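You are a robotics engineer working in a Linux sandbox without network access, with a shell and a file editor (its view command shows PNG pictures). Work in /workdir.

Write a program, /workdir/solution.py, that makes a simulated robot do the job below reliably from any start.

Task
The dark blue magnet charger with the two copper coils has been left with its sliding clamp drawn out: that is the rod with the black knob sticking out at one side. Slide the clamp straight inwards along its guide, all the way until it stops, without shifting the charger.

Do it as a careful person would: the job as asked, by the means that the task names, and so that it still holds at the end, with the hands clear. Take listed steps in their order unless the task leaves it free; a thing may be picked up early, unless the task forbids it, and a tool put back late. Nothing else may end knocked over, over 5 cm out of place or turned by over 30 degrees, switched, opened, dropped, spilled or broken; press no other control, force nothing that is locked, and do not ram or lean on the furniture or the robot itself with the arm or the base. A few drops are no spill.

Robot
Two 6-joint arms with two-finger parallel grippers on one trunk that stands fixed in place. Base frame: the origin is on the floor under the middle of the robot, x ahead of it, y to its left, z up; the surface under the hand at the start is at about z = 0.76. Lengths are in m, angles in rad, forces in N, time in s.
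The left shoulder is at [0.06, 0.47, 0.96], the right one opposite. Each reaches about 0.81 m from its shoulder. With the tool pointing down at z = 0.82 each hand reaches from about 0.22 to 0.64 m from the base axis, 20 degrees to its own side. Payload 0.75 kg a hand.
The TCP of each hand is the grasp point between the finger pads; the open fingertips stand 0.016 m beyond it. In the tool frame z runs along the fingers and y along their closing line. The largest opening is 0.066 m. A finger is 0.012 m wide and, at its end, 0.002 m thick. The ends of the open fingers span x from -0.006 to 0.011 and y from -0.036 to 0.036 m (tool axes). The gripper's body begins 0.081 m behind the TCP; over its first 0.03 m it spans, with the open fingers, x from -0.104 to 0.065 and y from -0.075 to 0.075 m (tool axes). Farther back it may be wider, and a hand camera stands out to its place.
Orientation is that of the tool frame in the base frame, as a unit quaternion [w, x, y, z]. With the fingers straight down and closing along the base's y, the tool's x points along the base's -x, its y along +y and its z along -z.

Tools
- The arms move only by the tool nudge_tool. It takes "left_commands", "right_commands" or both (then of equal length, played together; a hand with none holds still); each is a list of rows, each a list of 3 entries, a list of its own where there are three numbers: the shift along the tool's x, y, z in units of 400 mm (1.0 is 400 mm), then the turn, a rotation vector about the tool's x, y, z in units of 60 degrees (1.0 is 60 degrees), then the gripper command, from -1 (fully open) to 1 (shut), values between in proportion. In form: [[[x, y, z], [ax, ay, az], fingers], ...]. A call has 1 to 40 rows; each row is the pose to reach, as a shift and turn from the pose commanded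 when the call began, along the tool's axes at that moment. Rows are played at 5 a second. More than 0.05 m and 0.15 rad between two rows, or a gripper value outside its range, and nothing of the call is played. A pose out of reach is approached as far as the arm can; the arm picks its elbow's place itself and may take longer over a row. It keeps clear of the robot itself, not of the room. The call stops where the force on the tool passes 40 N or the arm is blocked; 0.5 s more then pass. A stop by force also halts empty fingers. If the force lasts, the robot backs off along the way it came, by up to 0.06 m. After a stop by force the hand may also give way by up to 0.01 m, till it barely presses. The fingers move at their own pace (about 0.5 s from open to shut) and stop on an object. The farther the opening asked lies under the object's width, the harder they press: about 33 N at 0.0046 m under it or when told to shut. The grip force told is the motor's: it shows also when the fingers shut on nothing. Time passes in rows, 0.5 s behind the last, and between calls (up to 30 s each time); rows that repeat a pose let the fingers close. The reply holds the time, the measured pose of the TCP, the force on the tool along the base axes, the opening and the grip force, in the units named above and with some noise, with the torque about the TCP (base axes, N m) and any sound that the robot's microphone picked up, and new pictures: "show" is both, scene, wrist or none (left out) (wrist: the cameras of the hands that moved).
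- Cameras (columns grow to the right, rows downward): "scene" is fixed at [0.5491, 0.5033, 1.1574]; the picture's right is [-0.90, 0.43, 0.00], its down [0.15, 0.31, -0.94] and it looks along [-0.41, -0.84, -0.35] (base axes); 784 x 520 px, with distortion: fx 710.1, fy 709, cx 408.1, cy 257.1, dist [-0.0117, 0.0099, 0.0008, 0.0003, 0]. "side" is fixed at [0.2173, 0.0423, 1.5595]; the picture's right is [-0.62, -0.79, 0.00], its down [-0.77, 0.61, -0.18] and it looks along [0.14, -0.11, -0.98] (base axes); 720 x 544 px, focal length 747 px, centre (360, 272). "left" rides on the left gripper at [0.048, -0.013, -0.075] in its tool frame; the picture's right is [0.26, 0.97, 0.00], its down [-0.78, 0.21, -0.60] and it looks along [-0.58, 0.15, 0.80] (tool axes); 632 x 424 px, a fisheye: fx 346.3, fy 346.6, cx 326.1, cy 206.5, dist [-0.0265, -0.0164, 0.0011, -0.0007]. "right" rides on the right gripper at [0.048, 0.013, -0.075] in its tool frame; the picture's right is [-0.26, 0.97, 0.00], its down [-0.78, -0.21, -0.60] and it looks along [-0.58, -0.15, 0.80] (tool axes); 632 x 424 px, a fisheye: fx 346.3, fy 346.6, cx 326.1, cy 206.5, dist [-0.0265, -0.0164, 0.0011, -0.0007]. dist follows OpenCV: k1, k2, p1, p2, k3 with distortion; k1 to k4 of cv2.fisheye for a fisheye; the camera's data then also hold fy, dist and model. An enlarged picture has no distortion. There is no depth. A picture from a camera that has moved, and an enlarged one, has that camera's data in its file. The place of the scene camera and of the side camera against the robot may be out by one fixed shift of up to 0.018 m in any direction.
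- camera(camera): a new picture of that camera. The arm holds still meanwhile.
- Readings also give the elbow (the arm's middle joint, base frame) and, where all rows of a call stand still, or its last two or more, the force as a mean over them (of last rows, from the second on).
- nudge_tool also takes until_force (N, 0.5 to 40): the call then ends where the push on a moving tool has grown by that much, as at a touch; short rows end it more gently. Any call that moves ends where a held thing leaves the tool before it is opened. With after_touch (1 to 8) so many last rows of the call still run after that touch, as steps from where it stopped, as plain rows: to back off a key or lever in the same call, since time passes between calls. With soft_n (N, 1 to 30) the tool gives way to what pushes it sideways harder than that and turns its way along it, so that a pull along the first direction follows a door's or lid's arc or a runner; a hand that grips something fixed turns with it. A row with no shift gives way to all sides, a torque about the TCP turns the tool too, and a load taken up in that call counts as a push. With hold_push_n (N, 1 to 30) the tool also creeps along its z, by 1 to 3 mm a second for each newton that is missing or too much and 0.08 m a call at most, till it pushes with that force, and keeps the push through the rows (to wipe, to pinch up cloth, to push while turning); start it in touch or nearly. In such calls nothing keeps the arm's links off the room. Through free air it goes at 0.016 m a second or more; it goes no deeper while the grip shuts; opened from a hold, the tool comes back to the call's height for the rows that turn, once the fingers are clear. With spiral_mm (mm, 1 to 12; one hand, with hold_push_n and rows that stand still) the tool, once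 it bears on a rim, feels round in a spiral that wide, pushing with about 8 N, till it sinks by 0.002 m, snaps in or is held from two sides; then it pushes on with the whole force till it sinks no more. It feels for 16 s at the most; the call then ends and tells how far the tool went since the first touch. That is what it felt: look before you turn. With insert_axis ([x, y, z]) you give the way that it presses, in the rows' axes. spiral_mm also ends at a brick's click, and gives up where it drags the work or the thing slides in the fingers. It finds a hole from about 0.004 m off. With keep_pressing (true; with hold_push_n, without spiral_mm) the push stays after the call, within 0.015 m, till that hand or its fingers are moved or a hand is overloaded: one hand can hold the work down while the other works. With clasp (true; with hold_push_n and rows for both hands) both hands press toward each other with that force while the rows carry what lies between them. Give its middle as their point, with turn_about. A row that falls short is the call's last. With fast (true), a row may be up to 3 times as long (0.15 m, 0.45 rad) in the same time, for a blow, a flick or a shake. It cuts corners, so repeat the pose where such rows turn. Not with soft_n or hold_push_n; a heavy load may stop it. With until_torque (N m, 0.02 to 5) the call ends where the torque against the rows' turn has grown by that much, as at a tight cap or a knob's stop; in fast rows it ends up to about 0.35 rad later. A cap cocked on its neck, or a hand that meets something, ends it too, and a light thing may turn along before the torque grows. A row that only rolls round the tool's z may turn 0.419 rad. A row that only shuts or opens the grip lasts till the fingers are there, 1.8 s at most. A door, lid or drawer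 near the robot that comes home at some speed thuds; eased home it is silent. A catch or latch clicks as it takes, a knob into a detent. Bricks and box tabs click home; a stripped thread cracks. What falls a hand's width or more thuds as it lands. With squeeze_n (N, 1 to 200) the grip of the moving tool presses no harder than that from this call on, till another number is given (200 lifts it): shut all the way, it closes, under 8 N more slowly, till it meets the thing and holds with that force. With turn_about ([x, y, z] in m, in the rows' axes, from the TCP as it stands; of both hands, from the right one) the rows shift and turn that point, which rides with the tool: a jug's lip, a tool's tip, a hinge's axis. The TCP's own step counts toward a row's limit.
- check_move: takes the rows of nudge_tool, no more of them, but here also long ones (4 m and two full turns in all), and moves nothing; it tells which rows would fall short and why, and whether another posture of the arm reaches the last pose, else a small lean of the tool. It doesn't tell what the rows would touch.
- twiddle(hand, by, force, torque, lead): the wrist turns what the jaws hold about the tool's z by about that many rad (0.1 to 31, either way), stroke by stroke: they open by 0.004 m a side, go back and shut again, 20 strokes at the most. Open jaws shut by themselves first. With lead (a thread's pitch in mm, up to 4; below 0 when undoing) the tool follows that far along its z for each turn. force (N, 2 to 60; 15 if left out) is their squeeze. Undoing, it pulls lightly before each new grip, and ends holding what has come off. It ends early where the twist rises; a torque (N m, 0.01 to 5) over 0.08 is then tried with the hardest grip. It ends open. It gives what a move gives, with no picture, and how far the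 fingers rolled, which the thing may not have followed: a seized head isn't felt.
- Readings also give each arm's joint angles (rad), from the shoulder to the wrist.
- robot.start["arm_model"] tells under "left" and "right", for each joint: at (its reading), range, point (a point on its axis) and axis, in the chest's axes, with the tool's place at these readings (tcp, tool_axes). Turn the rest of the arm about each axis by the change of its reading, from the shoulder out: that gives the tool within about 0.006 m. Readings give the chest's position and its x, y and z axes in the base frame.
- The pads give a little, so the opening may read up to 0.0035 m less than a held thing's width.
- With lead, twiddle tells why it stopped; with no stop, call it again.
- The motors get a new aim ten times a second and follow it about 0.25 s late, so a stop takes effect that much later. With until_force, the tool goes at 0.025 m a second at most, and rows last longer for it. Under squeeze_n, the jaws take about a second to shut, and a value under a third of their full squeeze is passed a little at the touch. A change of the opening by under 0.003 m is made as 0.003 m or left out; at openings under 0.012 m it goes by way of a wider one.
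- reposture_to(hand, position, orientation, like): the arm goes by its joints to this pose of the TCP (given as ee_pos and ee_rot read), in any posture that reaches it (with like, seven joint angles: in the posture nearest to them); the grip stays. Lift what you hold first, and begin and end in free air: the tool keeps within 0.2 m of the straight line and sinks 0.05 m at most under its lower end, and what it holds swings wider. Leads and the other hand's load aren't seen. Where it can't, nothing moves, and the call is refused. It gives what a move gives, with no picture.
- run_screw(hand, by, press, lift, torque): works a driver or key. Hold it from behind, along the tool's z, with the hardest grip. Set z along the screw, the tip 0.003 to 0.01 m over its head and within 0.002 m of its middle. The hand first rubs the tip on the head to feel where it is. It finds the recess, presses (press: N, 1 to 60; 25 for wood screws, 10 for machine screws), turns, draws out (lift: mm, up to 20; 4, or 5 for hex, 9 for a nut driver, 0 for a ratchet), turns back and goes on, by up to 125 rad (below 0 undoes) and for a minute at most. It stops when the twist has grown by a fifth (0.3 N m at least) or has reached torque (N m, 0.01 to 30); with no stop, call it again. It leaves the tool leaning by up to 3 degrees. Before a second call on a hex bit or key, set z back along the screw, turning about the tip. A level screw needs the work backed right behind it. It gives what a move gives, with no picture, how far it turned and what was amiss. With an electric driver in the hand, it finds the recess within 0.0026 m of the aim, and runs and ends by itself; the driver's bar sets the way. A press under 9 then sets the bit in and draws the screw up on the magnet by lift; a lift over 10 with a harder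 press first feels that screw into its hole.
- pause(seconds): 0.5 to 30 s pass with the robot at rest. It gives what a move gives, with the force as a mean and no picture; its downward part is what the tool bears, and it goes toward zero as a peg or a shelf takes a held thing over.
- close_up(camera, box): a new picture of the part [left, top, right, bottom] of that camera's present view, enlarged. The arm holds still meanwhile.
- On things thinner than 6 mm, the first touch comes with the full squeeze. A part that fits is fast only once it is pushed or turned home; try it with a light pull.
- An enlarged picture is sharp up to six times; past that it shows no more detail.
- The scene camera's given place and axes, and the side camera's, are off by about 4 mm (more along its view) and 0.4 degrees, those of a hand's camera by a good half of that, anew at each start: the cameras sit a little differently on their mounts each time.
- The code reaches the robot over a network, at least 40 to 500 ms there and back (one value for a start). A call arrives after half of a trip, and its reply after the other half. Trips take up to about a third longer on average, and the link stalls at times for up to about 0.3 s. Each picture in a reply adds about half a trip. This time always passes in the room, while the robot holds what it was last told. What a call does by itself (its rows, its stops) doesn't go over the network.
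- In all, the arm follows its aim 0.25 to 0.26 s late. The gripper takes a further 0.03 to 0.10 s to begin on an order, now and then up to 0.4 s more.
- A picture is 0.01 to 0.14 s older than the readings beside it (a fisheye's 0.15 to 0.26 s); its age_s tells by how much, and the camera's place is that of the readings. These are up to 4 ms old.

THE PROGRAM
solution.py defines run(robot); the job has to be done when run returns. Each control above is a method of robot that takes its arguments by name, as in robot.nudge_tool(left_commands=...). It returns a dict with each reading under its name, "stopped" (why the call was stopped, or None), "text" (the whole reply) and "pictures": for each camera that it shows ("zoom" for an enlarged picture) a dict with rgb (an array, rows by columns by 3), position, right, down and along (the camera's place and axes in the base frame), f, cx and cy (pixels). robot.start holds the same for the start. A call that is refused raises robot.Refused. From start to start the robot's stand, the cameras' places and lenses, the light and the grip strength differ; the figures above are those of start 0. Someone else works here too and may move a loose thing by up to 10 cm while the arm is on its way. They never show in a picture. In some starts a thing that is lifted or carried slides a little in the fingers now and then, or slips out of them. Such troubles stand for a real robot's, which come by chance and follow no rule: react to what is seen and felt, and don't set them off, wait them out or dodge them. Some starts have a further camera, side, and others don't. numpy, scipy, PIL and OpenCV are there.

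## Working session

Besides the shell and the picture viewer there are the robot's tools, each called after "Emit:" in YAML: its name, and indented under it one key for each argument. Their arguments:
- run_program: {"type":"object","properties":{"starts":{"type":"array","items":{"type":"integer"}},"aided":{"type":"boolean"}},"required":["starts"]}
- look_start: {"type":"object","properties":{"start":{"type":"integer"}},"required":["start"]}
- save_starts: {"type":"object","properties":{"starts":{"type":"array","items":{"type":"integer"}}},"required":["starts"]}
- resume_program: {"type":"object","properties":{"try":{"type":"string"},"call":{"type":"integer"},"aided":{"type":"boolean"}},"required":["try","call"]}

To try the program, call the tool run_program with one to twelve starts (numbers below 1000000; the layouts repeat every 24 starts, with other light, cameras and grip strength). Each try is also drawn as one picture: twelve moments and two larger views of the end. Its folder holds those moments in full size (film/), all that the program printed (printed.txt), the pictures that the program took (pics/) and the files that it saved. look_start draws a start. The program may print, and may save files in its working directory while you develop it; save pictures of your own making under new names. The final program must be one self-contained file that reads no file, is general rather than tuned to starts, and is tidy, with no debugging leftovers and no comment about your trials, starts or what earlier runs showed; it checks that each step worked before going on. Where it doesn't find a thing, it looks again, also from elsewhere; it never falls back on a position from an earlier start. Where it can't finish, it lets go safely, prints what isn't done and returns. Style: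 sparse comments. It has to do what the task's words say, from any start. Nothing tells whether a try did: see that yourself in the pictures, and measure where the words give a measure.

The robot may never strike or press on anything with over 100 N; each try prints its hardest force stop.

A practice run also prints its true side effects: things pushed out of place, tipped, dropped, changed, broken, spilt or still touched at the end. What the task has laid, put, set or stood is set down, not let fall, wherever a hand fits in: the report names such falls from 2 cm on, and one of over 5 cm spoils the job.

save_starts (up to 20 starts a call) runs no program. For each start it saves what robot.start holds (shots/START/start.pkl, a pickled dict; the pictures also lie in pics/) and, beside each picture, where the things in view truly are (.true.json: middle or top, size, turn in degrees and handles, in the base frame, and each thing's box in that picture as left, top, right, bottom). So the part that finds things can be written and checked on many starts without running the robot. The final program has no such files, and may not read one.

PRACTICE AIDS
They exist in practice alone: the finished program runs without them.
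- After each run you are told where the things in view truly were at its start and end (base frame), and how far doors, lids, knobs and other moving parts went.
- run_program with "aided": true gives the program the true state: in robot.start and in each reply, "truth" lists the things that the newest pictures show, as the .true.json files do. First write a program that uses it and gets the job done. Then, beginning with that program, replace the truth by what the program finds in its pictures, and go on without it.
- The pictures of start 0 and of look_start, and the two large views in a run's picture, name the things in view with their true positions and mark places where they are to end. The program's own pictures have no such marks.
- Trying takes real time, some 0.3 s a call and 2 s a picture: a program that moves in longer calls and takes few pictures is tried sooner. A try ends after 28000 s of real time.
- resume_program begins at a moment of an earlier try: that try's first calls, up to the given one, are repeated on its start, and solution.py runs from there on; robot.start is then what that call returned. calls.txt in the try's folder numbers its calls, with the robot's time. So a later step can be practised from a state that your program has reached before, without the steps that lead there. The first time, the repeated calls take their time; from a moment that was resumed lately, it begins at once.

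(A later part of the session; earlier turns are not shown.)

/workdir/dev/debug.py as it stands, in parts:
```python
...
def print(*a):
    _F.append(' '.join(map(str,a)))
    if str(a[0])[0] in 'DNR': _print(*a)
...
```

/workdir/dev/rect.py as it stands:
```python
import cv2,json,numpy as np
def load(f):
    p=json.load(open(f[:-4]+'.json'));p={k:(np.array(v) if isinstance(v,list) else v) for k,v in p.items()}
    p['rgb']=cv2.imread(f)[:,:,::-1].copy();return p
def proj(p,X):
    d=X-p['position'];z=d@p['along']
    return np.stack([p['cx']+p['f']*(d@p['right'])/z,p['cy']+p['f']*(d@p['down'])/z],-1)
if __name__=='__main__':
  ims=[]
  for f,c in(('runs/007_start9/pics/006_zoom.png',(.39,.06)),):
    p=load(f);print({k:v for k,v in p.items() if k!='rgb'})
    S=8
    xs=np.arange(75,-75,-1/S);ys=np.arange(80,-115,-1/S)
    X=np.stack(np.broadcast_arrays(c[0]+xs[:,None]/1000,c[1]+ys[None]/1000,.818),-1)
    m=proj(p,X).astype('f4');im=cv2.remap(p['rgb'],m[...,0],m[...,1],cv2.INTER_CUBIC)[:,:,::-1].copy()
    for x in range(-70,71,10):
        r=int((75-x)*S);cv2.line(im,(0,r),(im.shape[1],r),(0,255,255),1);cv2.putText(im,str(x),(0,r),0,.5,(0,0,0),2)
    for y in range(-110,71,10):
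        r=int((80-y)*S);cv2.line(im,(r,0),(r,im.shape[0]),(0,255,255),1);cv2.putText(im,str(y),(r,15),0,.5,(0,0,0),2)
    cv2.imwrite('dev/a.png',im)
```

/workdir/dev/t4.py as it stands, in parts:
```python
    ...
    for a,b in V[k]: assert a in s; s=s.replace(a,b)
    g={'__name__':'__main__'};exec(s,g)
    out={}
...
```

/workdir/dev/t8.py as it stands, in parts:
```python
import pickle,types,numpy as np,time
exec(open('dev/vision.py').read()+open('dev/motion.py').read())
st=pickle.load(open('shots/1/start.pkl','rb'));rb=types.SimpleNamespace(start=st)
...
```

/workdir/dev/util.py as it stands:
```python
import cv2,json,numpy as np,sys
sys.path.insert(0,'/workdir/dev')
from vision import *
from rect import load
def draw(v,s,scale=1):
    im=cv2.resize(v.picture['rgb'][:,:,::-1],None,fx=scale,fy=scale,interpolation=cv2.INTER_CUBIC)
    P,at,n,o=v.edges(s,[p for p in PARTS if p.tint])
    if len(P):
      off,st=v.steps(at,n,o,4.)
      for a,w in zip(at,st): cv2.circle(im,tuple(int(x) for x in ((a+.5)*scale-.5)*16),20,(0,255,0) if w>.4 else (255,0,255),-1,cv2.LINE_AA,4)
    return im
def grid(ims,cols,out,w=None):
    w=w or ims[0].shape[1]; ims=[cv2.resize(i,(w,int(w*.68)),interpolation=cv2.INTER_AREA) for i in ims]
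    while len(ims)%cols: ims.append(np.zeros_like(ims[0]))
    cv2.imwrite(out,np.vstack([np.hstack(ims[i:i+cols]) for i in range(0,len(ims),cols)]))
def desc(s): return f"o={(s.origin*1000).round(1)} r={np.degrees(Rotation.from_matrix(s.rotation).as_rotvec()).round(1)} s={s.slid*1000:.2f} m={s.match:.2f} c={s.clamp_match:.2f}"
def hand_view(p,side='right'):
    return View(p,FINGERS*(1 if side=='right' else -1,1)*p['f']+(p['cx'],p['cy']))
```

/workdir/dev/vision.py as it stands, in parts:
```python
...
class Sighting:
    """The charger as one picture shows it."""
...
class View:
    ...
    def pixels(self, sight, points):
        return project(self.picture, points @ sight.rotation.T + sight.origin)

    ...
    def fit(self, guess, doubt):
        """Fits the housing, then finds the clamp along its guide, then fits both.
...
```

Emit:
run_program:
  starts: [1,5,6,7]
  aided: true

```text
start 1: the program ran to its end; ended at 50 s after 30 calls; force stops 0; side effects: none; picture: runs/009_start1/film.png
truly, at the start (base frame, m): magnet charger clamp middle [0.414, 0.099, 0.827], slid to 0.0 (shut 0.03, open 0.0); charge button middle [0.356, 0.128, 0.821], slid to -0.0 (shut 0.0, open 0.003); magnet charger switch middle [0.324, 0.202, 0.789], turned to 8.0 degrees (shut 8.0, open -8.0); magnet charger middle [0.39, 0.16, 0.799], turned -90.0 degrees; magnet charger cord middle [0.45, 0.274, 0.803]; parts brush middle [0.53, -0.11, 0.768], turned -82.0 degrees; magnet charger plug middle [0.477, 0.3, 0.781], turned -90.0 degrees; pliers middle [0.592, -0.1, 0.768], turned -96.0 degrees; scorched armature middle [0.549, 0.132, 0.768], turned -98.0 degrees; rear wheelset middle [0.588, 0.095, 0.769], turned -115.0 degrees; sponge middle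 [0.55, -0.29, 0.776]; parts tray middle [0.575, 0.13, 0.767], turned -90.0 degrees; parts box latch middle [0.545, 0.4, 0.782], turned to 13.0 degrees (shut 0.0, open 110.0); motor armature middle [0.596, 0.138, 0.768], turned -70.0 degrees; brush holder middle [0.588, 0.345, 0.769], turned -90.0 degrees; parts box lid middle [0.581, 0.398, 0.786], turned to 6.8 degrees (shut 0.0, open 172.0)
truly, at the end (base frame, m): magnet charger clamp middle [0.414, 0.129, 0.827], slid to 0.0299 (shut 0.03, open 0.0); charge button middle [0.356, 0.128, 0.821], slid to -0.0 (shut 0.0, open 0.003); magnet charger middle [0.39, 0.16, 0.799], turned -90.0 degrees; magnet charger switch middle [0.324, 0.202, 0.789], turned to 8.0 degrees (shut 8.0, open -8.0); magnet charger cord middle [0.45, 0.274, 0.803]; scorched armature middle [0.549, 0.132, 0.768], turned -98.0 degrees; split tyre middle [0.555, 0.165, 0.767], turned -90.0 degrees; parts brush middle [0.53, -0.11, 0.768], turned -82.0 degrees; parts tray middle [0.575, 0.13, 0.767], turned -90.0 degrees; rear wheelset middle [0.588, 0.095, 0.769], turned -115.0 degrees; magnet charger plug middle [0.477, 0.3, 0.781], turned -90.0 degrees; motor armature middle [0.596, 0.138, 0.768], turned -70.0 degrees; chipped motor magnet middle [0.593, 0.175, 0.768], turned -90.0 degrees; pliers middle [0.592, -0.1, 0.768], turned -96.0 degrees; sponge middle [0.55, -0.29, 0.776]; armature tester button middle [0.712, 0.02, 0.787], slid to -0.0 (shut 0.0, open 0.003)
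truly, parts that move: magnet charger clamp slides from 30 (shut) to 0 (open) mm: 0 at the start, 0 to 29.9 on the way, 29.9 at the end; charge button slides from 0 (shut) to 3 (open) mm: -0 at the start, -0 to -0 on the way, -0 at the end; magnet charger switch turns from 8 (shut) to -8 (open) degrees: 8 at the start, 8 to 8 on the way, 8 at the end; parts box latch turns from 0 (shut) to 110 (open) degrees: 13 at the start, 13 to 13 on the way, 13 at the end; parts box lid turns from 0 (shut) to 172 (open) degrees: 6.8 at the start, 6.8 to 6.8 on the way, 6.8 at the end; armature tester button slides from 0 (shut) to 3 (open) mm: -0 at the start, -0 to -0 on the way, -0 at the end; bench scale tare button slides from 0 (shut) to 2 (open) mm: -0 at the start, -0 to -0 on the way, -0 at the end; cleaner start button slides from 0 (shut) to 3 (open) mm: -0 at the start, -0 to -0 on the way, -0 at the end
Done: the clamp is in at its stop and the hands are clear.

start 5: the program ran to its end; ended at 60 s after 30 calls; force stops 0; side effects: none; picture: runs/009_start5/film.png
truly, at the start (base frame, m): magnet charger clamp middle [0.414, 0.049, 0.827], slid to 0.0 (shut 0.03, open 0.0); charge button middle [0.356, 0.078, 0.821], slid to -0.0 (shut 0.0, open 0.003); magnet charger cord middle [0.451, 0.223, 0.803]; magnet charger switch middle [0.324, 0.152, 0.789], turned to 8.0 degrees (shut 8.0, open -8.0); magnet charger middle [0.39, 0.11, 0.799], turned -90.0 degrees; magnet charger plug middle [0.477, 0.25, 0.781], turned -90.0 degrees; split tyre middle [0.555, 0.115, 0.767], turned -90.0 degrees; scorched armature middle [0.549, 0.082, 0.768], turned -98.0 degrees; parts box latch middle [0.545, 0.35, 0.782], turned to 13.0 degrees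 (shut 0.0, open 110.0); motor armature middle [0.566, 0.305, 0.774], turned -152.0 degrees; chipped motor magnet middle [0.593, 0.125, 0.768], turned -90.0 degrees; parts tray middle [0.575, 0.08, 0.767], turned -90.0 degrees; brush holder middle [0.588, 0.295, 0.769], turned -90.0 degrees; motor armature middle [0.596, 0.088, 0.768], turned -70.0 degrees; parts box lid middle [0.581, 0.348, 0.786], turned to 6.8 degrees (shut 0.0, open 172.0); parts brush middle [0.53, -0.16, 0.768], turned -82.0 degrees
truly, at the end (base frame, m): magnet charger clamp middle [0.414, 0.079, 0.827], slid to 0.03 (shut 0.03, open 0.0); charge button middle [0.356, 0.078, 0.821], slid to -0.0 (shut 0.0, open 0.003); magnet charger middle [0.39, 0.11, 0.799], turned -90.0 degrees; parts brush middle [0.53, -0.16, 0.768], turned -82.0 degrees; magnet charger switch middle [0.324, 0.152, 0.789], turned to 8.0 degrees (shut 8.0, open -8.0); scorched armature middle [0.549, 0.082, 0.768], turned -98.0 degrees; pliers middle [0.592, -0.15, 0.768], turned -96.0 degrees; rear wheelset middle [0.588, 0.045, 0.769], turned -115.0 degrees; parts tray middle [0.575, 0.08, 0.767], turned -90.0 degrees; split tyre middle [0.555, 0.115, 0.767], turned -90.0 degrees; motor armature middle [0.596, 0.088, 0.768], turned -70.0 degrees; magnet charger cord middle [0.451, 0.223, 0.803]; chipped motor magnet middle [0.593, 0.125, 0.768], turned -90.0 degrees; magnet charger plug middle [0.477, 0.25, 0.781], turned -90.0 degrees; sponge middle [0.55, -0.34, 0.776]; armature tester button middle [0.712, -0.03, 0.787], slid to -0.0 (shut 0.0, open 0.003)
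truly, parts that move: magnet charger clamp slides from 30 (shut) to 0 (open) mm: 0 at the start, 0 to 30 on the way, 30 at the end; charge button slides from 0 (shut) to 3 (open) mm: -0 at the start, -0 to -0 on the way, -0 at the end; magnet charger switch turns from 8 (shut) to -8 (open) degrees: 8 at the start, 8 to 8 on the way, 8 at the end; parts box latch turns from 0 (shut) to 110 (open) degrees: 13 at the start, 13 to 13 on the way, 13 at the end; parts box lid turns from 0 (shut) to 172 (open) degrees: 6.8 at the start, 6.8 to 6.8 on the way, 6.8 at the end; armature tester button slides from 0 (shut) to 3 (open) mm: -0 at the start, -0 to -0 on the way, -0 at the end; gauss meter button slides from 0 (shut) to 3 (open) mm: -0 at the start, -0 to -0 on the way, -0 at the end
Done: the clamp is in at its stop and the hands are clear.

start 6: the program ran to its end; ended at 54 s after 32 calls; force stops 0; side effects: none; picture: runs/009_start6/film.png
truly, at the start (base frame, m): magnet charger clamp middle [0.414, -0.001, 0.827], slid to 0.0 (shut 0.03, open 0.0); charge button middle [0.356, 0.028, 0.821], slid to -0.0 (shut 0.0, open 0.003); magnet charger switch middle [0.324, 0.102, 0.789], turned to 8.0 degrees (shut 8.0, open -8.0); magnet charger cord middle [0.45, 0.174, 0.803]; magnet charger middle [0.39, 0.06, 0.799], turned -90.0 degrees; magnet charger plug middle [0.477, 0.2, 0.781], turned -90.0 degrees; parts brush middle [0.53, -0.21, 0.768], turned -82.0 degrees; pliers middle [0.592, -0.2, 0.768], turned -96.0 degrees; split tyre middle [0.555, 0.065, 0.767], turned -90.0 degrees; sponge middle [0.55, -0.39, 0.776]; scorched armature middle [0.549, 0.032, 0.768], turned -98.0 degrees; parts box latch middle [0.545,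 0.3, 0.782], turned to 13.0 degrees (shut 0.0, open 110.0); brush holder middle [0.588, 0.245, 0.769], turned -90.0 degrees; parts box lid middle [0.581, 0.298, 0.786], turned to 6.8 degrees (shut 0.0, open 172.0); parts tray middle [0.575, 0.03, 0.767], turned -90.0 degrees; motor armature middle [0.596, 0.038, 0.768], turned -70.0 degrees
truly, at the end (base frame, m): magnet charger clamp middle [0.414, 0.029, 0.827], slid to 0.03 (shut 0.03, open 0.0); charge button middle [0.356, 0.028, 0.821], slid to -0.0 (shut 0.0, open 0.003); magnet charger middle [0.39, 0.06, 0.799], turned -90.0 degrees; magnet charger switch middle [0.324, 0.102, 0.789], turned to 8.0 degrees (shut 8.0, open -8.0); parts brush middle [0.53, -0.21, 0.768], turned -82.0 degrees; scorched armature middle [0.549, 0.032, 0.768], turned -98.0 degrees; rear wheelset middle [0.588, -0.005, 0.769], turned -115.0 degrees; split tyre middle [0.555, 0.065, 0.767], turned -90.0 degrees; magnet charger cord middle [0.45, 0.174, 0.803]; parts tray middle [0.575, 0.03, 0.767], turned -90.0 degrees; pliers middle [0.592, -0.2, 0.768], turned -96.0 degrees; motor armature middle [0.596, 0.038, 0.768], turned -70.0 degrees; chipped motor magnet middle [0.593, 0.075, 0.768], turned -90.0 degrees; magnet charger plug middle [0.477, 0.2, 0.781], turned -90.0 degrees; parts box latch middle [0.545, 0.3, 0.782], turned to 13.0 degrees (shut 0.0, open 110.0); sponge middle [0.55, -0.39, 0.776]
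truly, parts that move: magnet charger clamp slides from 30 (shut) to 0 (open) mm: 0 at the start, 0 to 30 on the way, 30 at the end; charge button slides from 0 (shut) to 3 (open) mm: -0 at the start, -0 to -0 on the way, -0 at the end; magnet charger switch turns from 8 (shut) to -8 (open) degrees: 8 at the start, 8 to 8 on the way, 8 at the end; parts box latch turns from 0 (shut) to 110 (open) degrees: 13 at the start, 13 to 13 on the way, 13 at the end; parts box lid turns from 0 (shut) to 172 (open) degrees: 6.8 at the start, 6.8 to 6.8 on the way, 6.8 at the end; armature tester button slides from 0 (shut) to 3 (open) mm: -0 at the start, -0 to -0 on the way, -0 at the end; gauss meter button slides from 0 (shut) to 3 (open) mm: -0 at the start, -0 to -0 on the way, -0 at the end
Done: the clamp is in at its stop and the hands are clear.

start 7: the program ran to its end; ended at 48 s after 28 calls; force stops 0; side effects: none; picture: runs/009_start7/film.png
truly, at the start (base frame, m): magnet charger clamp middle [0.414, 0.099, 0.827], slid to 0.0 (shut 0.03, open 0.0); charge button middle [0.356, 0.128, 0.821], slid to -0.0 (shut 0.0, open 0.003); magnet charger cord middle [0.45, 0.274, 0.803]; magnet charger plug middle [0.477, 0.3, 0.781], turned -90.0 degrees; magnet charger middle [0.39, 0.16, 0.799], turned -90.0 degrees; parts box latch middle [0.545, 0.4, 0.782], turned to 13.0 degrees (shut 0.0, open 110.0); motor armature middle [0.566, 0.355, 0.774], turned -152.0 degrees; parts box lid middle [0.581, 0.398, 0.786], turned to 6.8 degrees (shut 0.0, open 172.0); magnet charger switch middle [0.324, 0.202, 0.789], turned to 8.0 degrees (shut 8.0, open -8.0); motor armature middle [0.564, 0.345, 0.765], turned 165.0 degrees; parts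 brush middle [0.53, -0.11, 0.768], turned -82.0 degrees; motor armature middle [0.574, 0.349, 0.769], turned -101.0 degrees; brush holder middle [0.588, 0.345, 0.769], turned -90.0 degrees; gear guard middle [0.588, 0.355, 0.767], turned -90.0 degrees; slot car chassis middle [0.586, 0.385, 0.771], turned -90.0 degrees; motor end bell middle [0.567, 0.431, 0.773], turned -87.0 degrees
truly, at the end (base frame, m): magnet charger clamp middle [0.414, 0.129, 0.827], slid to 0.03 (shut 0.03, open 0.0); charge button middle [0.356, 0.128, 0.821], slid to -0.0 (shut 0.0, open 0.003); magnet charger middle [0.39, 0.16, 0.799], turned -90.0 degrees; magnet charger switch middle [0.324, 0.202, 0.789], turned to 8.0 degrees (shut 8.0, open -8.0); magnet charger cord middle [0.451, 0.273, 0.803]; scorched armature middle [0.549, 0.132, 0.768], turned -98.0 degrees; split tyre middle [0.555, 0.165, 0.767], turned -90.0 degrees; parts brush middle [0.53, -0.11, 0.768], turned -82.0 degrees; parts tray middle [0.575, 0.13, 0.767], turned -90.0 degrees; rear wheelset middle [0.588, 0.095, 0.769], turned -115.0 degrees; magnet charger plug middle [0.477, 0.3, 0.781], turned -90.0 degrees; motor armature middle [0.596, 0.138, 0.768], turned -70.0 degrees; chipped motor magnet middle [0.593, 0.175, 0.768], turned -90.0 degrees; pliers middle [0.592, -0.1, 0.768], turned -96.0 degrees; motor armature middle [0.564, 0.345, 0.765], turned 165.0 degrees; sponge middle [0.55, -0.29, 0.776]
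truly, parts that move: magnet charger clamp slides from 30 (shut) to 0 (open) mm: 0 at the start, 0 to 30 on the way, 30 at the end; charge button slides from 0 (shut) to 3 (open) mm: -0 at the start, -0 to -0 on the way, -0 at the end; parts box latch turns from 0 (shut) to 110 (open) degrees: 13 at the start, 13 to 13 on the way, 13 at the end; parts box lid turns from 0 (shut) to 172 (open) degrees: 6.8 at the start, 6.8 to 6.8 on the way, 6.8 at the end; magnet charger switch turns from 8 (shut) to -8 (open) degrees: 8 at the start, 8 to 8 on the way, 8 at the end; armature tester button slides from 0 (shut) to 3 (open) mm: -0 at the start, -0 to -0 on the way, -0 at the end; gauss meter button slides from 0 (shut) to 3 (open) mm: -0 at the start, -0 to -0 on the way, -0 at the end
Done: the clamp is in at its stop and the hands are clear.
```

```bash
cd /workdir; for k in 1 5; do echo == $k; cut -c1-150 runs/009_start$k/dbg.txt; done
```

```text
== 1
    find o=[380.9 158.  822.2] r=[ 1.  -0.4 -0.8] s=-0.92 m=0.76 c=0.72 TRUE (0.0, [0.39, 0.16, 0.799], -90.0)
  nudge right t=9.4 p=[ 279.4 -357.9 1077.6] F=[12.8, 7.9, 5.8] q=[ 0.47 -0.37  1.88  0.    1.63  0.47] 
  repos left t=12.2 p=[324.1  60.3 979.1] F=[-2.0, 4.0, 3.1] q=[ 1.16  0.33  1.45 -0.42  1.21 -1.87] 
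  nudge left t=13.7 p=[323.8  60.  977.8] F=[-1.5, 2.3, 3.0] q=[ 1.16  0.34  1.45 -0.42  1.21 -1.87] 
    find o=[385.5 163.1 820.3] r=[-1.5 -0.7  3.4] s=0.02 m=0.67 c=0.69 TRUE (0.0, [0.39, 0.16, 0.799], -90.0)
  stance left [ 0.42  0.   -0.91] shoved 0.0
  nudge left t=20.9 p=[406.6  31.4 885.6] F=[-11.2, 16.1, 0.8] q=[ 1.03  0.65  1.24 -0.43  1.07 -1.95] 
    track o=[383.3 159.  819.8] r=[-1.2 -0.1  3.4] s=-0.13 m=0.71 c=0.59 TRUE (0.0, [0.39, 0.16, 0.799], -90.0)
    by [ 85.4 -34.3 -89.9] -> way [  3.9  22.  -47.4] True
  nudge left t=23.6 p=[411.4  23.2 841.7] F=[-9.7, 15.5, 3.8] q=[ 1.03  0.74  1.23 -0.44  1.   -1.92] 
    track o=[382.8 158.8 820.4] r=[-1.   0.1  3.3] s=-0.37 m=0.68 c=0.61 TRUE (0.0, [0.39, 0.16, 0.799], -90.0)
    by [  3.9  -8.  -44.4] -> way [-1.2 29.  -3.5] True
  nudge left t=26.0 p=[407.8  41.3 816. ] F=[10.8, -20.1, -5.7] q=[ 1.02  0.74  1.32 -0.46  0.94 -1.9 ] 
    track o=[384.2 159.3 820.2] r=[-0.9  0.1  3.3] s=-0.54 m=0.67 c=0.57 TRUE (0.0, [0.39, 0.16, 0.799], -90.0)
    by [-1.2 17.  -3.5] -> way [ 2.9 10.6 21.7] True
  nudge left t=28.5 p=[409.5  43.6 834.2] F=[-0.3, -0.4, -9.9] q=[ 1.01  0.71  1.31 -0.45  0.98 -1.93] 
    track o=[384.3 159.1 820.6] r=[-0.7  0.   3.3] s=-0.13 m=0.68 c=0.64 TRUE (0.0, [0.39, 0.16, 0.799], -90.0)
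    by [ 2.9  0.6 21.7] -> way [1.2 8.8 3.4] True
  nudge left t=30.9 p=[410.1  50.  837.7] F=[11.0, -21.0, -6.5] q=[ 1.    0.69  1.35 -0.44  0.96 -1.93] 
    track o=[384.5 159.1 820.4] r=[-0.6  0.1  3.3] s=0.79 m=0.71 c=0.67 TRUE (0.6, [0.39, 0.16, 0.799], -90.0)
    by [ 0. 10.  0.] -> way [ 0.5  3.3 -0.7] True
  nudge left t=33.4 p=[409.5  60.3 839.2] F=[11.1, -19.9, -5.4] q=[ 0.99  0.66  1.4  -0.44  0.93 -1.94] 
    track o=[385.  159.1 820.5] r=[-0.6  0.1  3.3] s=10.03 m=0.71 c=0.64 TRUE (10.3, [0.39, 0.16, 0.799], -90.0)
    by [ 0. 10.  0.] -> way [ 0.9  2.2 -2.2] True
  nudge left t=35.8 p=[408.9  70.1 839.7] F=[10.2, -19.4, -5.3] q=[ 0.98  0.63  1.45 -0.45  0.91 -1.94] 
    track o=[385.7 159.  820.6] r=[-0.6  0.   3.4] s=19.77 m=0.72 c=0.62 TRUE (19.7, [0.39, 0.16, 0.799], -90.0)
    by [ 0. 10.  0.] -> way [ 1.7  2.1 -2.5] True
  nudge left t=38.1 p=[408.   76.6 840.1] F=[11.2, -19.3, -4.1] q=[ 0.98  0.61  1.48 -0.46  0.89 -1.93] 
    track o=[386.3 159.  820.7] r=[-0.7 -0.   3.3] s=25.75 m=0.72 c=0.57 TRUE (26.0, [0.39, 0.16, 0.799], -90.0)
    by [0.  6.1 0. ] -> way [ 2.7  1.5 -2.9] True
  nudge left t=40.2 p=[407.9  80.4 840.1] F=[10.5, -18.6, -5.2] q=[ 0.97  0.6   1.5  -0.46  0.88 -1.93] 
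    track o=[386.4 158.8 820.8] r=[-0.8 -0.1  3.4] s=30.42 m=0.71 c=0.48 TRUE (29.5, [0.39, 0.16, 0.799], -90.0)
    by [0.  3.1 0. ] -> way [ 2.8  2.2 -2.7] True
  nudge left t=42.1 p=[407.8  80.8 840.2] F=[10.8, -17.7, -5.5] q=[ 0.97  0.6   1.5  -0.46  0.88 -1.93] 
    track o=[386.5 158.8 820.7] r=[-0.8 -0.1  3.4] s=30.18 m=0.70 c=0.54 TRUE (29.8, [0.39, 0.16, 0.799], -90.0)
    by [0.  0.8 0. ] -> way [ 3.   1.5 -2.8] True
  nudge left t=44.6 p=[413.9  58.6 871. ] F=[-10.0, 16.1, 0.4] q=[ 0.99  0.6   1.38 -0.44  0.96 -1.95] 
  nudge left t=46.3 p=[413.2  56.1 945.3] F=[1.1, 0.0, -9.9] q=[ 0.99  0.55  1.2  -0.38  1.22 -2.07] 
  repos left t=48.0 p=[338.1  54.7 958.5] F=[8.9, -17.7, -1.6] q=[ 1.14  0.43  1.37 -0.42  1.25 -1.84] 
  nudge left t=49.1 p=[337.6  55.4 958.3] F=[9.1, -18.2, -0.6] q=[ 1.14  0.43  1.37 -0.42  1.25 -1.84] 
    find o=[385.5 162.1 821. ] r=[-2.1  0.3  3.4] s=31.16 m=0.68 c=0.50 TRUE (29.9, [0.39, 0.16, 0.799], -90.0)
  stance left [ 0.42  0.   -0.91] shoved 0.0
Done: the clamp is in at its stop and the hands are clear.
== 5
    find o=[385.1 115.2 831.6] r=[-0.2  0.8 -0.3] s=-0.39 m=0.68 c=0.49 TRUE (0.0, [0.39, 0.11, 0.799], -90.0)
  nudge left t=9.2 p=[ 282.9  358.1 1077.5] F=[10.1, -6.6, 3.6] q=[ 0.47 -0.36  1.88 -0.    1.63  0.46] 
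  repos right t=12.6 p=[353.6 -47.7 931. ] F=[4.3, 4.5, 3.5] q=[ 1.    0.27  1.77 -0.2   0.52 -2.08] 
  nudge right t=14.3 p=[353.6 -48.  930.6] F=[3.6, 3.5, 2.4] q=[ 1.    0.27  1.78 -0.2   0.52 -2.08] 
    find o=[395.1 114.8 835.3] r=[ 3.2  1.1 -2.3] s=-0.16 m=0.69 c=0.54 TRUE (0.0, [0.39, 0.11, 0.799], -90.0)
  stance right [ 0.38  0.42 -0.82] shoved 0.0
  nudge right t=21.7 p=[406.3 -33.7 891.2] F=[-9.9, -11.2, 3.1] q=[ 0.92  0.45  1.62 -0.11  0.48 -2.23] 
    track o=[397.1 113.6 835.2] r=[ 3.3  0.9 -2.5] s=0.18 m=0.66 c=0.57 TRUE (0.0, [0.39, 0.11, 0.799], -90.0)
    by [ 57.9  18.7 -40.7] -> way [  6.5  33.5 -51.6] True
  nudge right t=25.3 p=[414.  -28.4 842.9] F=[-9.1, -12.2, 3.8] q=[ 0.91  0.56  1.62 -0.13  0.38 -2.22] 
    track o=[398.1 111.4 834.8] r=[ 3.2  0.8 -2.5] s=0.07 m=0.50 c=0.50 TRUE (0.0, [0.39, 0.11, 0.799], -90.0)
    by [  6.5   3.5 -48.6] -> way [-1.  28.4 -3.3] True
  nudge right t=28.5 p=[417.6 -12.2 839.5] F=[-9.9, -15.2, 2.3] q=[ 0.93  0.61  1.55 -0.15  0.4  -2.18] 
    track o=[397.1 111.3 833.9] r=[ 3.2  0.8 -2.5] s=0.12 m=0.52 c=0.56 TRUE (0.0, [0.39, 0.11, 0.799], -90.0)
    by [-1.  16.4 -3.3] -> way [-4.8 12.1 -0.1] True
  nudge right t=31.8 p=[417.6  -2.9 839.2] F=[-9.7, -15.8, 1.7] q=[ 0.94  0.63  1.51 -0.16  0.42 -2.16] 
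    track o=[396.2 111.8 833.1] r=[ 3.3  0.8 -2.4] s=0.09 m=0.54 c=0.63 TRUE (0.0, [0.39, 0.11, 0.799], -90.0)
    by [ 0. 10.  0.] -> way [-5.1  3.2 -0.1] True
  nudge right t=35.0 p=[417.7   5.8 838.6] F=[-10.4, -17.2, 2.1] q=[ 0.95  0.65  1.47 -0.17  0.44 -2.15] 
    track o=[395.8 112.1 832.7] r=[ 3.3  0.7 -2.4] s=2.93 m=0.57 c=0.74 TRUE (2.9, [0.39, 0.11, 0.799], -90.0)
    by [ 0. 10.  0.] -> way [-5.1 -2.3  0.6] True
  nudge right t=38.4 p=[418.1  16.7 838.3] F=[-11.8, -17.0, 2.7] q=[ 0.96  0.68  1.42 -0.18  0.47 -2.14] 
    track o=[395.2 111.8 832.2] r=[ 3.3  0.7 -2.3] s=13.72 m=0.59 c=0.76 TRUE (13.700000000000001, [0.39, 0.11, 0.799], -90.0)
    by [ 0. 10.  0.] -> way [-5.7 -2.7  0.9] True
  nudge right t=41.7 p=[418.5  25.5 838.5] F=[-10.6, -17.9, 2.2] q=[ 0.97  0.7   1.37 -0.18  0.49 -2.13] 
    track o=[394.7 111.6 831.3] r=[ 3.3  0.6 -2.3] s=22.41 m=0.63 c=0.77 TRUE (22.2, [0.39, 0.11, 0.799], -90.0)
    by [0.  9.1 0. ] -> way [-6.2 -3.   0.3] True
  nudge right t=44.5 p=[418.5  29.9 838.7] F=[-11.0, -18.7, 1.5] q=[ 0.98  0.72  1.35 -0.18  0.5  -2.12] 
    track o=[394.4 111.5 831.1] r=[ 3.3  0.6 -2.3] s=27.10 m=0.65 c=0.77 TRUE (27.0, [0.39, 0.11, 0.799], -90.0)
    by [0.  4.8 0. ] -> way [-6.3 -2.9  0.3] True
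  nudge right t=47.1 p=[418.7  33.3 838.7] F=[-12.1, -17.3, 1.7] q=[ 0.98  0.72  1.33 -0.18  0.51 -2.12] 
    track o=[394.3 111.7 831.2] r=[ 3.3  0.6 -2.3] s=30.22 m=0.65 c=0.77 TRUE (30.0, [0.39, 0.11, 0.799], -90.0)
    by [0.  2.5 0. ] -> way [-6.5 -2.9  0.5] True
  nudge right t=49.9 p=[418.7  33.4 838.7] F=[-11.2, -19.8, 2.7] q=[ 0.98  0.73  1.33 -0.18  0.51 -2.12] 
    track o=[394.3 111.7 831.2] r=[ 3.3  0.7 -2.3] s=30.23 m=0.65 c=0.76 TRUE (30.0, [0.39, 0.11, 0.799], -90.0)
    by [0.  0.8 0. ] -> way [-6.3 -3.1  0.5] True
  nudge right t=53.0 p=[415.2   9.2 829.6] F=[12.1, 17.8, -4.9] q=[ 0.96  0.68  1.43 -0.17  0.48 -2.15] 
  nudge right t=55.0 p=[414.1   6.7 925.7] F=[-0.8, 0.3, -9.4] q=[ 0.96  0.54  1.34 -0.11  0.72 -2.22] 
  repos right t=57.2 p=[357.5 -50.9 911.5] F=[9.5, 14.2, -2.2] q=[ 1.    0.31  1.77 -0.24  0.52 -2.02] 
  nudge right t=58.6 p=[356.6 -51.5 911.9] F=[9.3, 14.0, -3.0] q=[ 1.    0.31  1.78 -0.24  0.52 -2.02] 
    find o=[395.7 114.3 835.1] r=[ 3.1  1.1 -2.2] s=30.27 m=0.66 c=0.62 TRUE (30.0, [0.39, 0.11, 0.799], -90.0)
  stance right [ 0.38  0.42 -0.82] shoved 0.6
Done: the clamp is in at its stop and the hands are clear.
```

```bash
cd /workdir; cat > dev/show2.py <<'E'
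import sys,pickle;sys.path.insert(0,'/workdir/dev')
from util import *
ims=[]
for a in sys.argv[1:]:
    d,i,side=a.split(':')
    k,p,g,r,t=pickle.load(open(f'runs/{d}/log.pkl','rb'))[int(i)]
    v=hand_view(p,'left' if side=='l' else 'right');s=Sighting(**r);s.slid=t[0]/1000
    c=v.pixels(s,np.array([.024,-0.01,.012]));sc=5 if k=='track' else 8
    for im in (cv2.resize(p['rgb'][:,:,::-1],None,fx=sc,fy=sc,interpolation=cv2.INTER_CUBIC),draw(v,s,sc)):
        ims.append(cv2.getRectSubPix(im,(900,560),(float(c[0]*sc),float(c[1]*sc))))
cv2.imwrite('dev/a.png',np.vstack([np.hstack(ims[i:i+2]) for i in range(0,len(ims),2)]))
E
OMP_NUM_THREADS=1 python3 dev/show2.py 009_start1:-3:l 009_start1:-1:l 009_start6:-1:r; grep -E "find|TRUE \((2[89]|30)" runs/009_start[67]/dbg.txt | cut -c1-140
```

```text
runs/009_start6/dbg.txt:    find o=[386.3  60.4 829.4] r=[-0.1  1.1 -0.2] s=-0.12 m=0.65 c=0.47 TRUE (0.0, [0.39, 0.06, 0.799], -90.0)
runs/009_start6/dbg.txt:    find o=[397.2  53.5 812.6] r=[-1.4  0.7 -1.3] s=0.06 m=0.66 c=0.53 TRUE (0.0, [0.39, 0.06, 0.799], -90.0)
runs/009_start6/dbg.txt:    track o=[396.7  57.  814.5] r=[-1.2  0.4 -1.3] s=29.61 m=0.54 c=0.50 TRUE (28.7, [0.39, 0.06, 0.799], -90.0)
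runs/009_start6/dbg.txt:    track o=[396.9  57.1 814.2] r=[-1.3  0.3 -1.4] s=29.59 m=0.55 c=0.48 TRUE (30.0, [0.39, 0.06, 0.799], -90.0)
runs/009_start6/dbg.txt:    track o=[397.   57.  814.3] r=[-1.3  0.3 -1.4] s=29.69 m=0.54 c=0.50 TRUE (30.0, [0.39, 0.06, 0.799], -90.0)
runs/009_start6/dbg.txt:    track o=[397.   57.  814.3] r=[-1.3  0.3 -1.4] s=29.65 m=0.55 c=0.50 TRUE (30.0, [0.39, 0.06, 0.799], -90.0)
runs/009_start6/dbg.txt:    find o=[397.8  54.5 812.6] r=[-1.3  0.8 -1.2] s=30.53 m=0.65 c=0.49 TRUE (30.0, [0.39, 0.06, 0.799], -90.0)
runs/009_start7/dbg.txt:    find o=[382.9 158.1 828.3] r=[ 0.5  0.6 -0.6] s=-1.35 m=0.72 c=0.62 TRUE (0.0, [0.39, 0.16, 0.799], -90.0)
runs/009_start7/dbg.txt:    find o=[379.2 169.1 815. ] r=[-0.7  2.6  0.8] s=-0.42 m=0.73 c=0.80 TRUE (0.0, [0.39, 0.16, 0.799], -90.0)
runs/009_start7/dbg.txt:    track o=[387.  168.  819.7] r=[-0.5  2.3  1.7] s=30.19 m=0.72 c=0.65 TRUE (29.7, [0.39, 0.16, 0.799], -90.0)
runs/009_start7/dbg.txt:    track o=[387.  168.  819.7] r=[-0.6  2.3  1.7] s=30.32 m=0.73 c=0.66 TRUE (30.0, [0.39, 0.16, 0.799], -90.0)
runs/009_start7/dbg.txt:    find o=[379.8 169.  815.8] r=[-0.8  3.4  1. ] s=30.91 m=0.72 c=0.63 TRUE (30.0, [0.39, 0.16, 0.799], -90.0)
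```

View /workdir/dev/a.png

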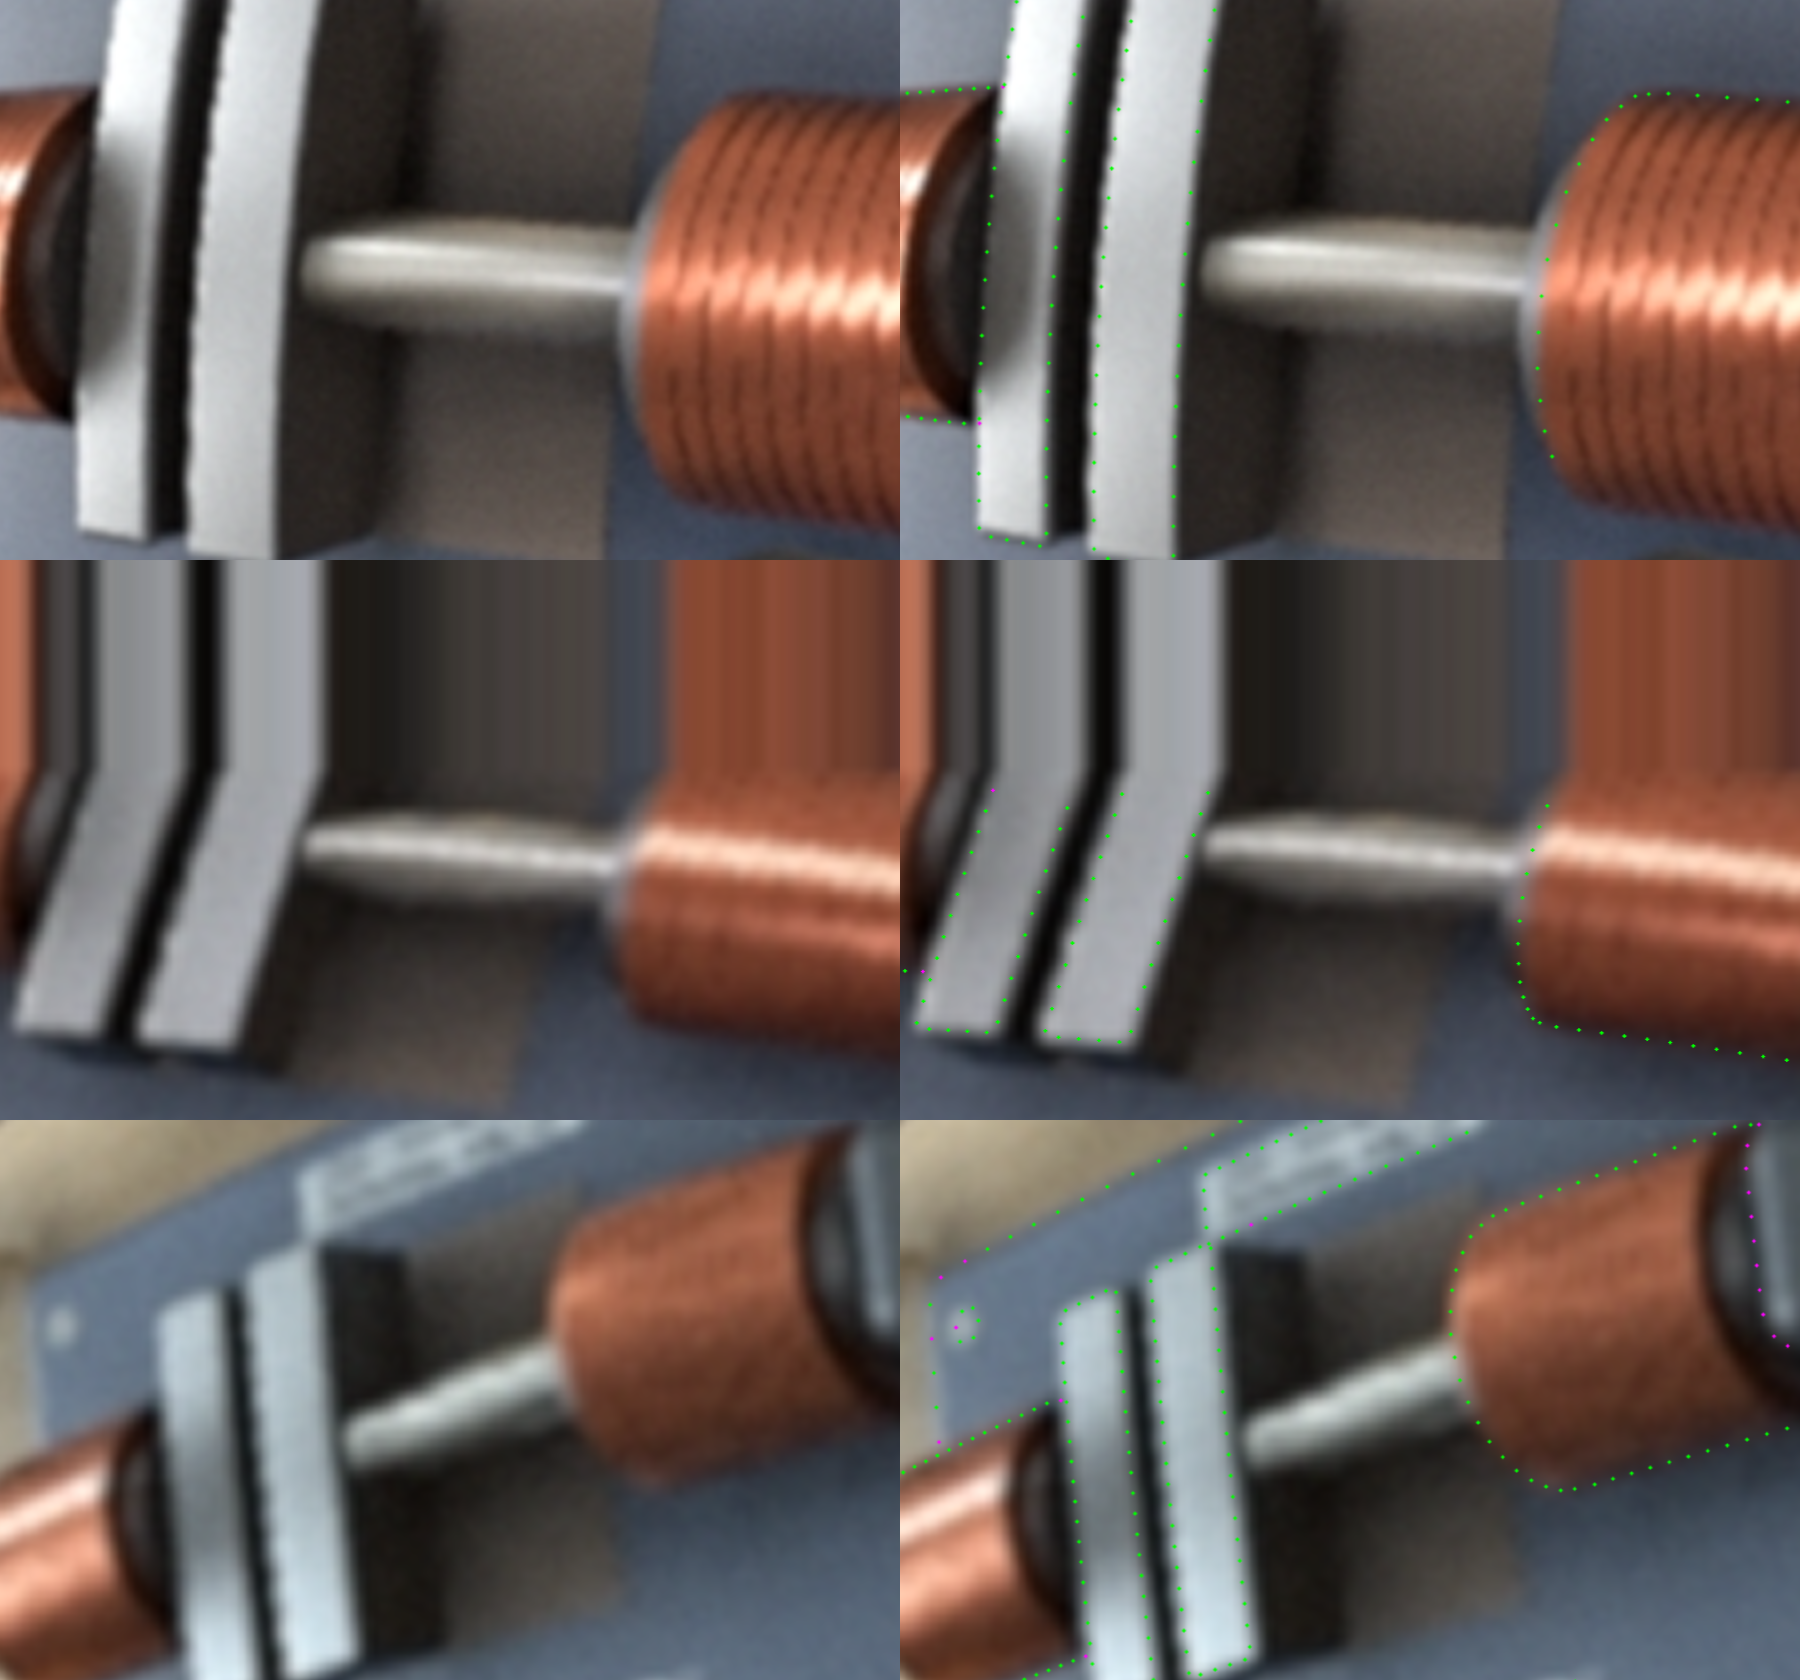

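```bash
cd /workdir; cat > dev/bench.py <<'E'
import sys,pickle,glob,json,os,numpy as np
from multiprocessing import Pool
np.set_printoptions(suppress=True,precision=2,linewidth=200)
src=open('dev/vision.py').read()
def items(pats):
    out=[]
    for d in sorted(sum((glob.glob(a) for a in pats),[])):
        if not os.path.exists(d+'/log.pkl'): continue
        side='right'
        if os.path.exists(d+'/dbg.txt') and 'stance left' in open(d+'/dbg.txt').read(): side='left'
        for i,(k,p,g,r,t) in enumerate(pickle.load(open(d+'/log.pkl','rb'))):
            if g and t[0] is not None and p.get('model')=='fisheye': out.append((d,i,side,k,p,g,r,t))
    return out
def one(i):
    d,n,side,k,p,g,r,t=IT[i]
    v=NS['View'](p,NS['FINGERS']*(1 if side=='right' else -1,1)*p['f']+(p['cx'],p['cy']))
    s=v.fit(NS['Sighting'](**g),NS['CLOSE' if k=='track' else 'ROUGH'])
    return k=='track',t[0],s.slid*1000-t[0],s.match,s.clamp_match,np.linalg.norm(s.origin-r['origin'])*1000
def bench(name,reps,pats=('runs/008*','runs/009*'),show=False):
    global NS,IT
    s=src
    for a,b in reps: assert a in s,a; s=s.replace(a,b)
    NS={'__name__':'__main__'};exec(s,NS);IT=items(pats)
    with Pool(2) as P: R=np.array(P.map(one,range(len(IT))))
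    for lab,m in(('track',R[:,0]==1),('track>25',(R[:,0]==1)&(R[:,1]>25)),('find',R[:,0]==0)):
        e=R[m,2];print(f"{name:10}{lab:9} n={m.sum()} mean={e.mean():.2f} sd={e.std():.2f} min={e.min():.2f} max={e.max():.2f} m>={R[m,3].min():.2f} c>={R[m,4].min():.2f} do={R[m,5].max():.1f}")
    if show:
        for it,r in zip(IT,R):
            if abs(r[2])>.45: print(it[0],it[1],it[2],r)
    return R
E
cat > dev/b1.py <<'E'
exec(open('dev/bench.py').read())
bench('base',[],show=True)
pick=("strength.argmax(axis=1)","(strength * middle).argmax(axis=1)")
bench('pick',[pick],show=True)
bench('pick+30',[pick,("+ 12)","+ 30)"),("0.12 ** 2","0.09 ** 2")],show=True)
bench('30',[("+ 12)","+ 30)"),("0.12 ** 2","0.09 ** 2")])
E
time OMP_NUM_THREADS=1 python3 dev/b1.py
```

```text
base      track     n=62 mean=0.08 sd=0.37 min=-0.61 max=1.05 m>=0.41 c>=0.43 do=0.0
base      track>25  n=20 mean=0.11 sd=0.36 min=-0.41 max=0.92 m>=0.53 c>=0.48 do=0.0
base      find      n=14 mean=0.30 sd=0.44 min=-0.34 max=1.26 m>=0.64 c>=0.49 do=1.1
runs/008_start0 9 right [ 0.   30.    0.5   0.73  0.57  0.14]
runs/008_start1 10 right [ 0.   30.    0.66  0.71  0.58  0.  ]
runs/008_start2 9 right [ 0.   30.    0.64  0.72  0.61  0.  ]
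runs/009_start1 4 left [ 1.    0.   -0.54  0.67  0.57  0.  ]
runs/009_start1 10 left [ 1.   29.5   0.92  0.71  0.48  0.  ]
runs/009_start1 12 left [ 0.   29.9   1.26  0.68  0.5   0.  ]
runs/009_start6 2 right [1.   0.   0.8  0.54 0.5  0.  ]
runs/009_start6 3 right [1.   0.   1.05 0.41 0.43 0.  ]
runs/009_start6 4 right [1.   0.   0.82 0.43 0.47 0.  ]
runs/009_start6 5 right [1.   1.3  0.85 0.44 0.48 0.  ]
runs/009_start6 6 right [ 1.   12.   -0.61  0.46  0.44  0.  ]
runs/009_start6 7 right [ 1.   21.5   0.99  0.51  0.47  0.  ]
runs/009_start6 9 right [ 1.   28.7   0.91  0.54  0.5   0.  ]
runs/009_start6 13 right [ 0.   30.    0.51  0.64  0.49  0.03]
runs/009_start7 9 left [ 1.   29.7   0.49  0.72  0.65  0.  ]
runs/009_start7 11 left [ 0.   30.    0.89  0.72  0.63  0.02]
pick      track     n=62 mean=0.07 sd=0.37 min=-0.62 max=1.01 m>=0.41 c>=0.43 do=0.2
pick      track>25  n=20 mean=0.12 sd=0.36 min=-0.36 max=0.93 m>=0.53 c>=0.48 do=0.1
pick      find      n=14 mean=0.31 sd=0.45 min=-0.35 max=1.27 m>=0.65 c>=0.50 do=0.2
runs/008_start0 9 right [ 0.   30.    0.51  0.73  0.57  0.11]
runs/008_start1 10 right [ 0.   30.    0.67  0.71  0.58  0.02]
runs/008_start2 9 right [ 0.   30.    0.68  0.72  0.6   0.1 ]
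runs/009_start1 4 left [ 1.    0.   -0.55  0.66  0.57  0.  ]
runs/009_start1 10 left [ 1.   29.5   0.91  0.71  0.49  0.01]
runs/009_start1 12 left [ 0.   29.9   1.27  0.68  0.5   0.11]
runs/009_start6 2 right [1.   0.   0.85 0.54 0.49 0.03]
runs/009_start6 3 right [1.   0.   1.01 0.41 0.43 0.11]
runs/009_start6 4 right [1.   0.   0.8  0.43 0.47 0.01]
runs/009_start6 5 right [1.   1.3  0.85 0.44 0.48 0.03]
runs/009_start6 6 right [ 1.   12.   -0.62  0.46  0.44  0.1 ]
runs/009_start6 7 right [ 1.   21.5   0.96  0.51  0.46  0.03]
runs/009_start6 9 right [ 1.   28.7   0.93  0.54  0.5   0.04]
runs/009_start6 13 right [ 0.   30.    0.54  0.65  0.5   0.04]
runs/009_start7 9 left [ 1.   29.7   0.48  0.72  0.64  0.01]
runs/009_start7 11 left [ 0.   30.    0.93  0.72  0.63  0.01]
pick+30   track     n=62 mean=0.05 sd=0.34 min=-0.51 max=0.88 m>=0.44 c>=0.45 do=0.3
pick+30   track>25  n=20 mean=0.11 sd=0.33 min=-0.33 max=0.86 m>=0.56 c>=0.51 do=0.2
pick+30   find      n=14 mean=0.26 sd=0.43 min=-0.36 max=1.25 m>=0.69 c>=0.51 do=0.2
runs/008_start0 9 right [ 0.   30.    0.45  0.75  0.57  0.11]
runs/008_start1 10 right [ 0.   30.    0.6   0.74  0.6   0.05]
runs/008_start2 9 right [ 0.   30.    0.54  0.75  0.62  0.04]
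runs/009_start1 4 left [ 1.    0.   -0.51  0.71  0.59  0.04]
runs/009_start1 10 left [ 1.   29.5   0.84  0.74  0.53  0.02]
runs/009_start1 12 left [ 0.   29.9   1.25  0.7   0.51  0.13]
runs/009_start6 2 right [1.   0.   0.7  0.59 0.52 0.17]
runs/009_start6 3 right [1.   0.   0.88 0.44 0.45 0.18]
runs/009_start6 4 right [1.   0.   0.75 0.46 0.5  0.1 ]
runs/009_start6 5 right [1.   1.3  0.78 0.48 0.5  0.03]
runs/009_start6 6 right [ 1.   12.   -0.49  0.5   0.48  0.22]
runs/009_start6 7 right [ 1.   21.5   0.83  0.55  0.49  0.16]
runs/009_start6 9 right [ 1.   28.7   0.86  0.58  0.53  0.09]
runs/009_start6 13 right [ 0.   30.    0.5   0.69  0.51  0.03]
runs/009_start7 11 left [ 0.   30.    0.77  0.74  0.64  0.06]
30        track     n=62 mean=0.05 sd=0.34 min=-0.52 max=0.88 m>=0.44 c>=0.45 do=0.4
30        track>25  n=20 mean=0.10 sd=0.32 min=-0.36 max=0.85 m>=0.56 c>=0.51 do=0.2
30        find      n=14 mean=0.27 sd=0.43 min=-0.35 max=1.28 m>=0.69 c>=0.50 do=0.2
real	1m4.799s
user	2m3.125s
sys	0m0.722s
```

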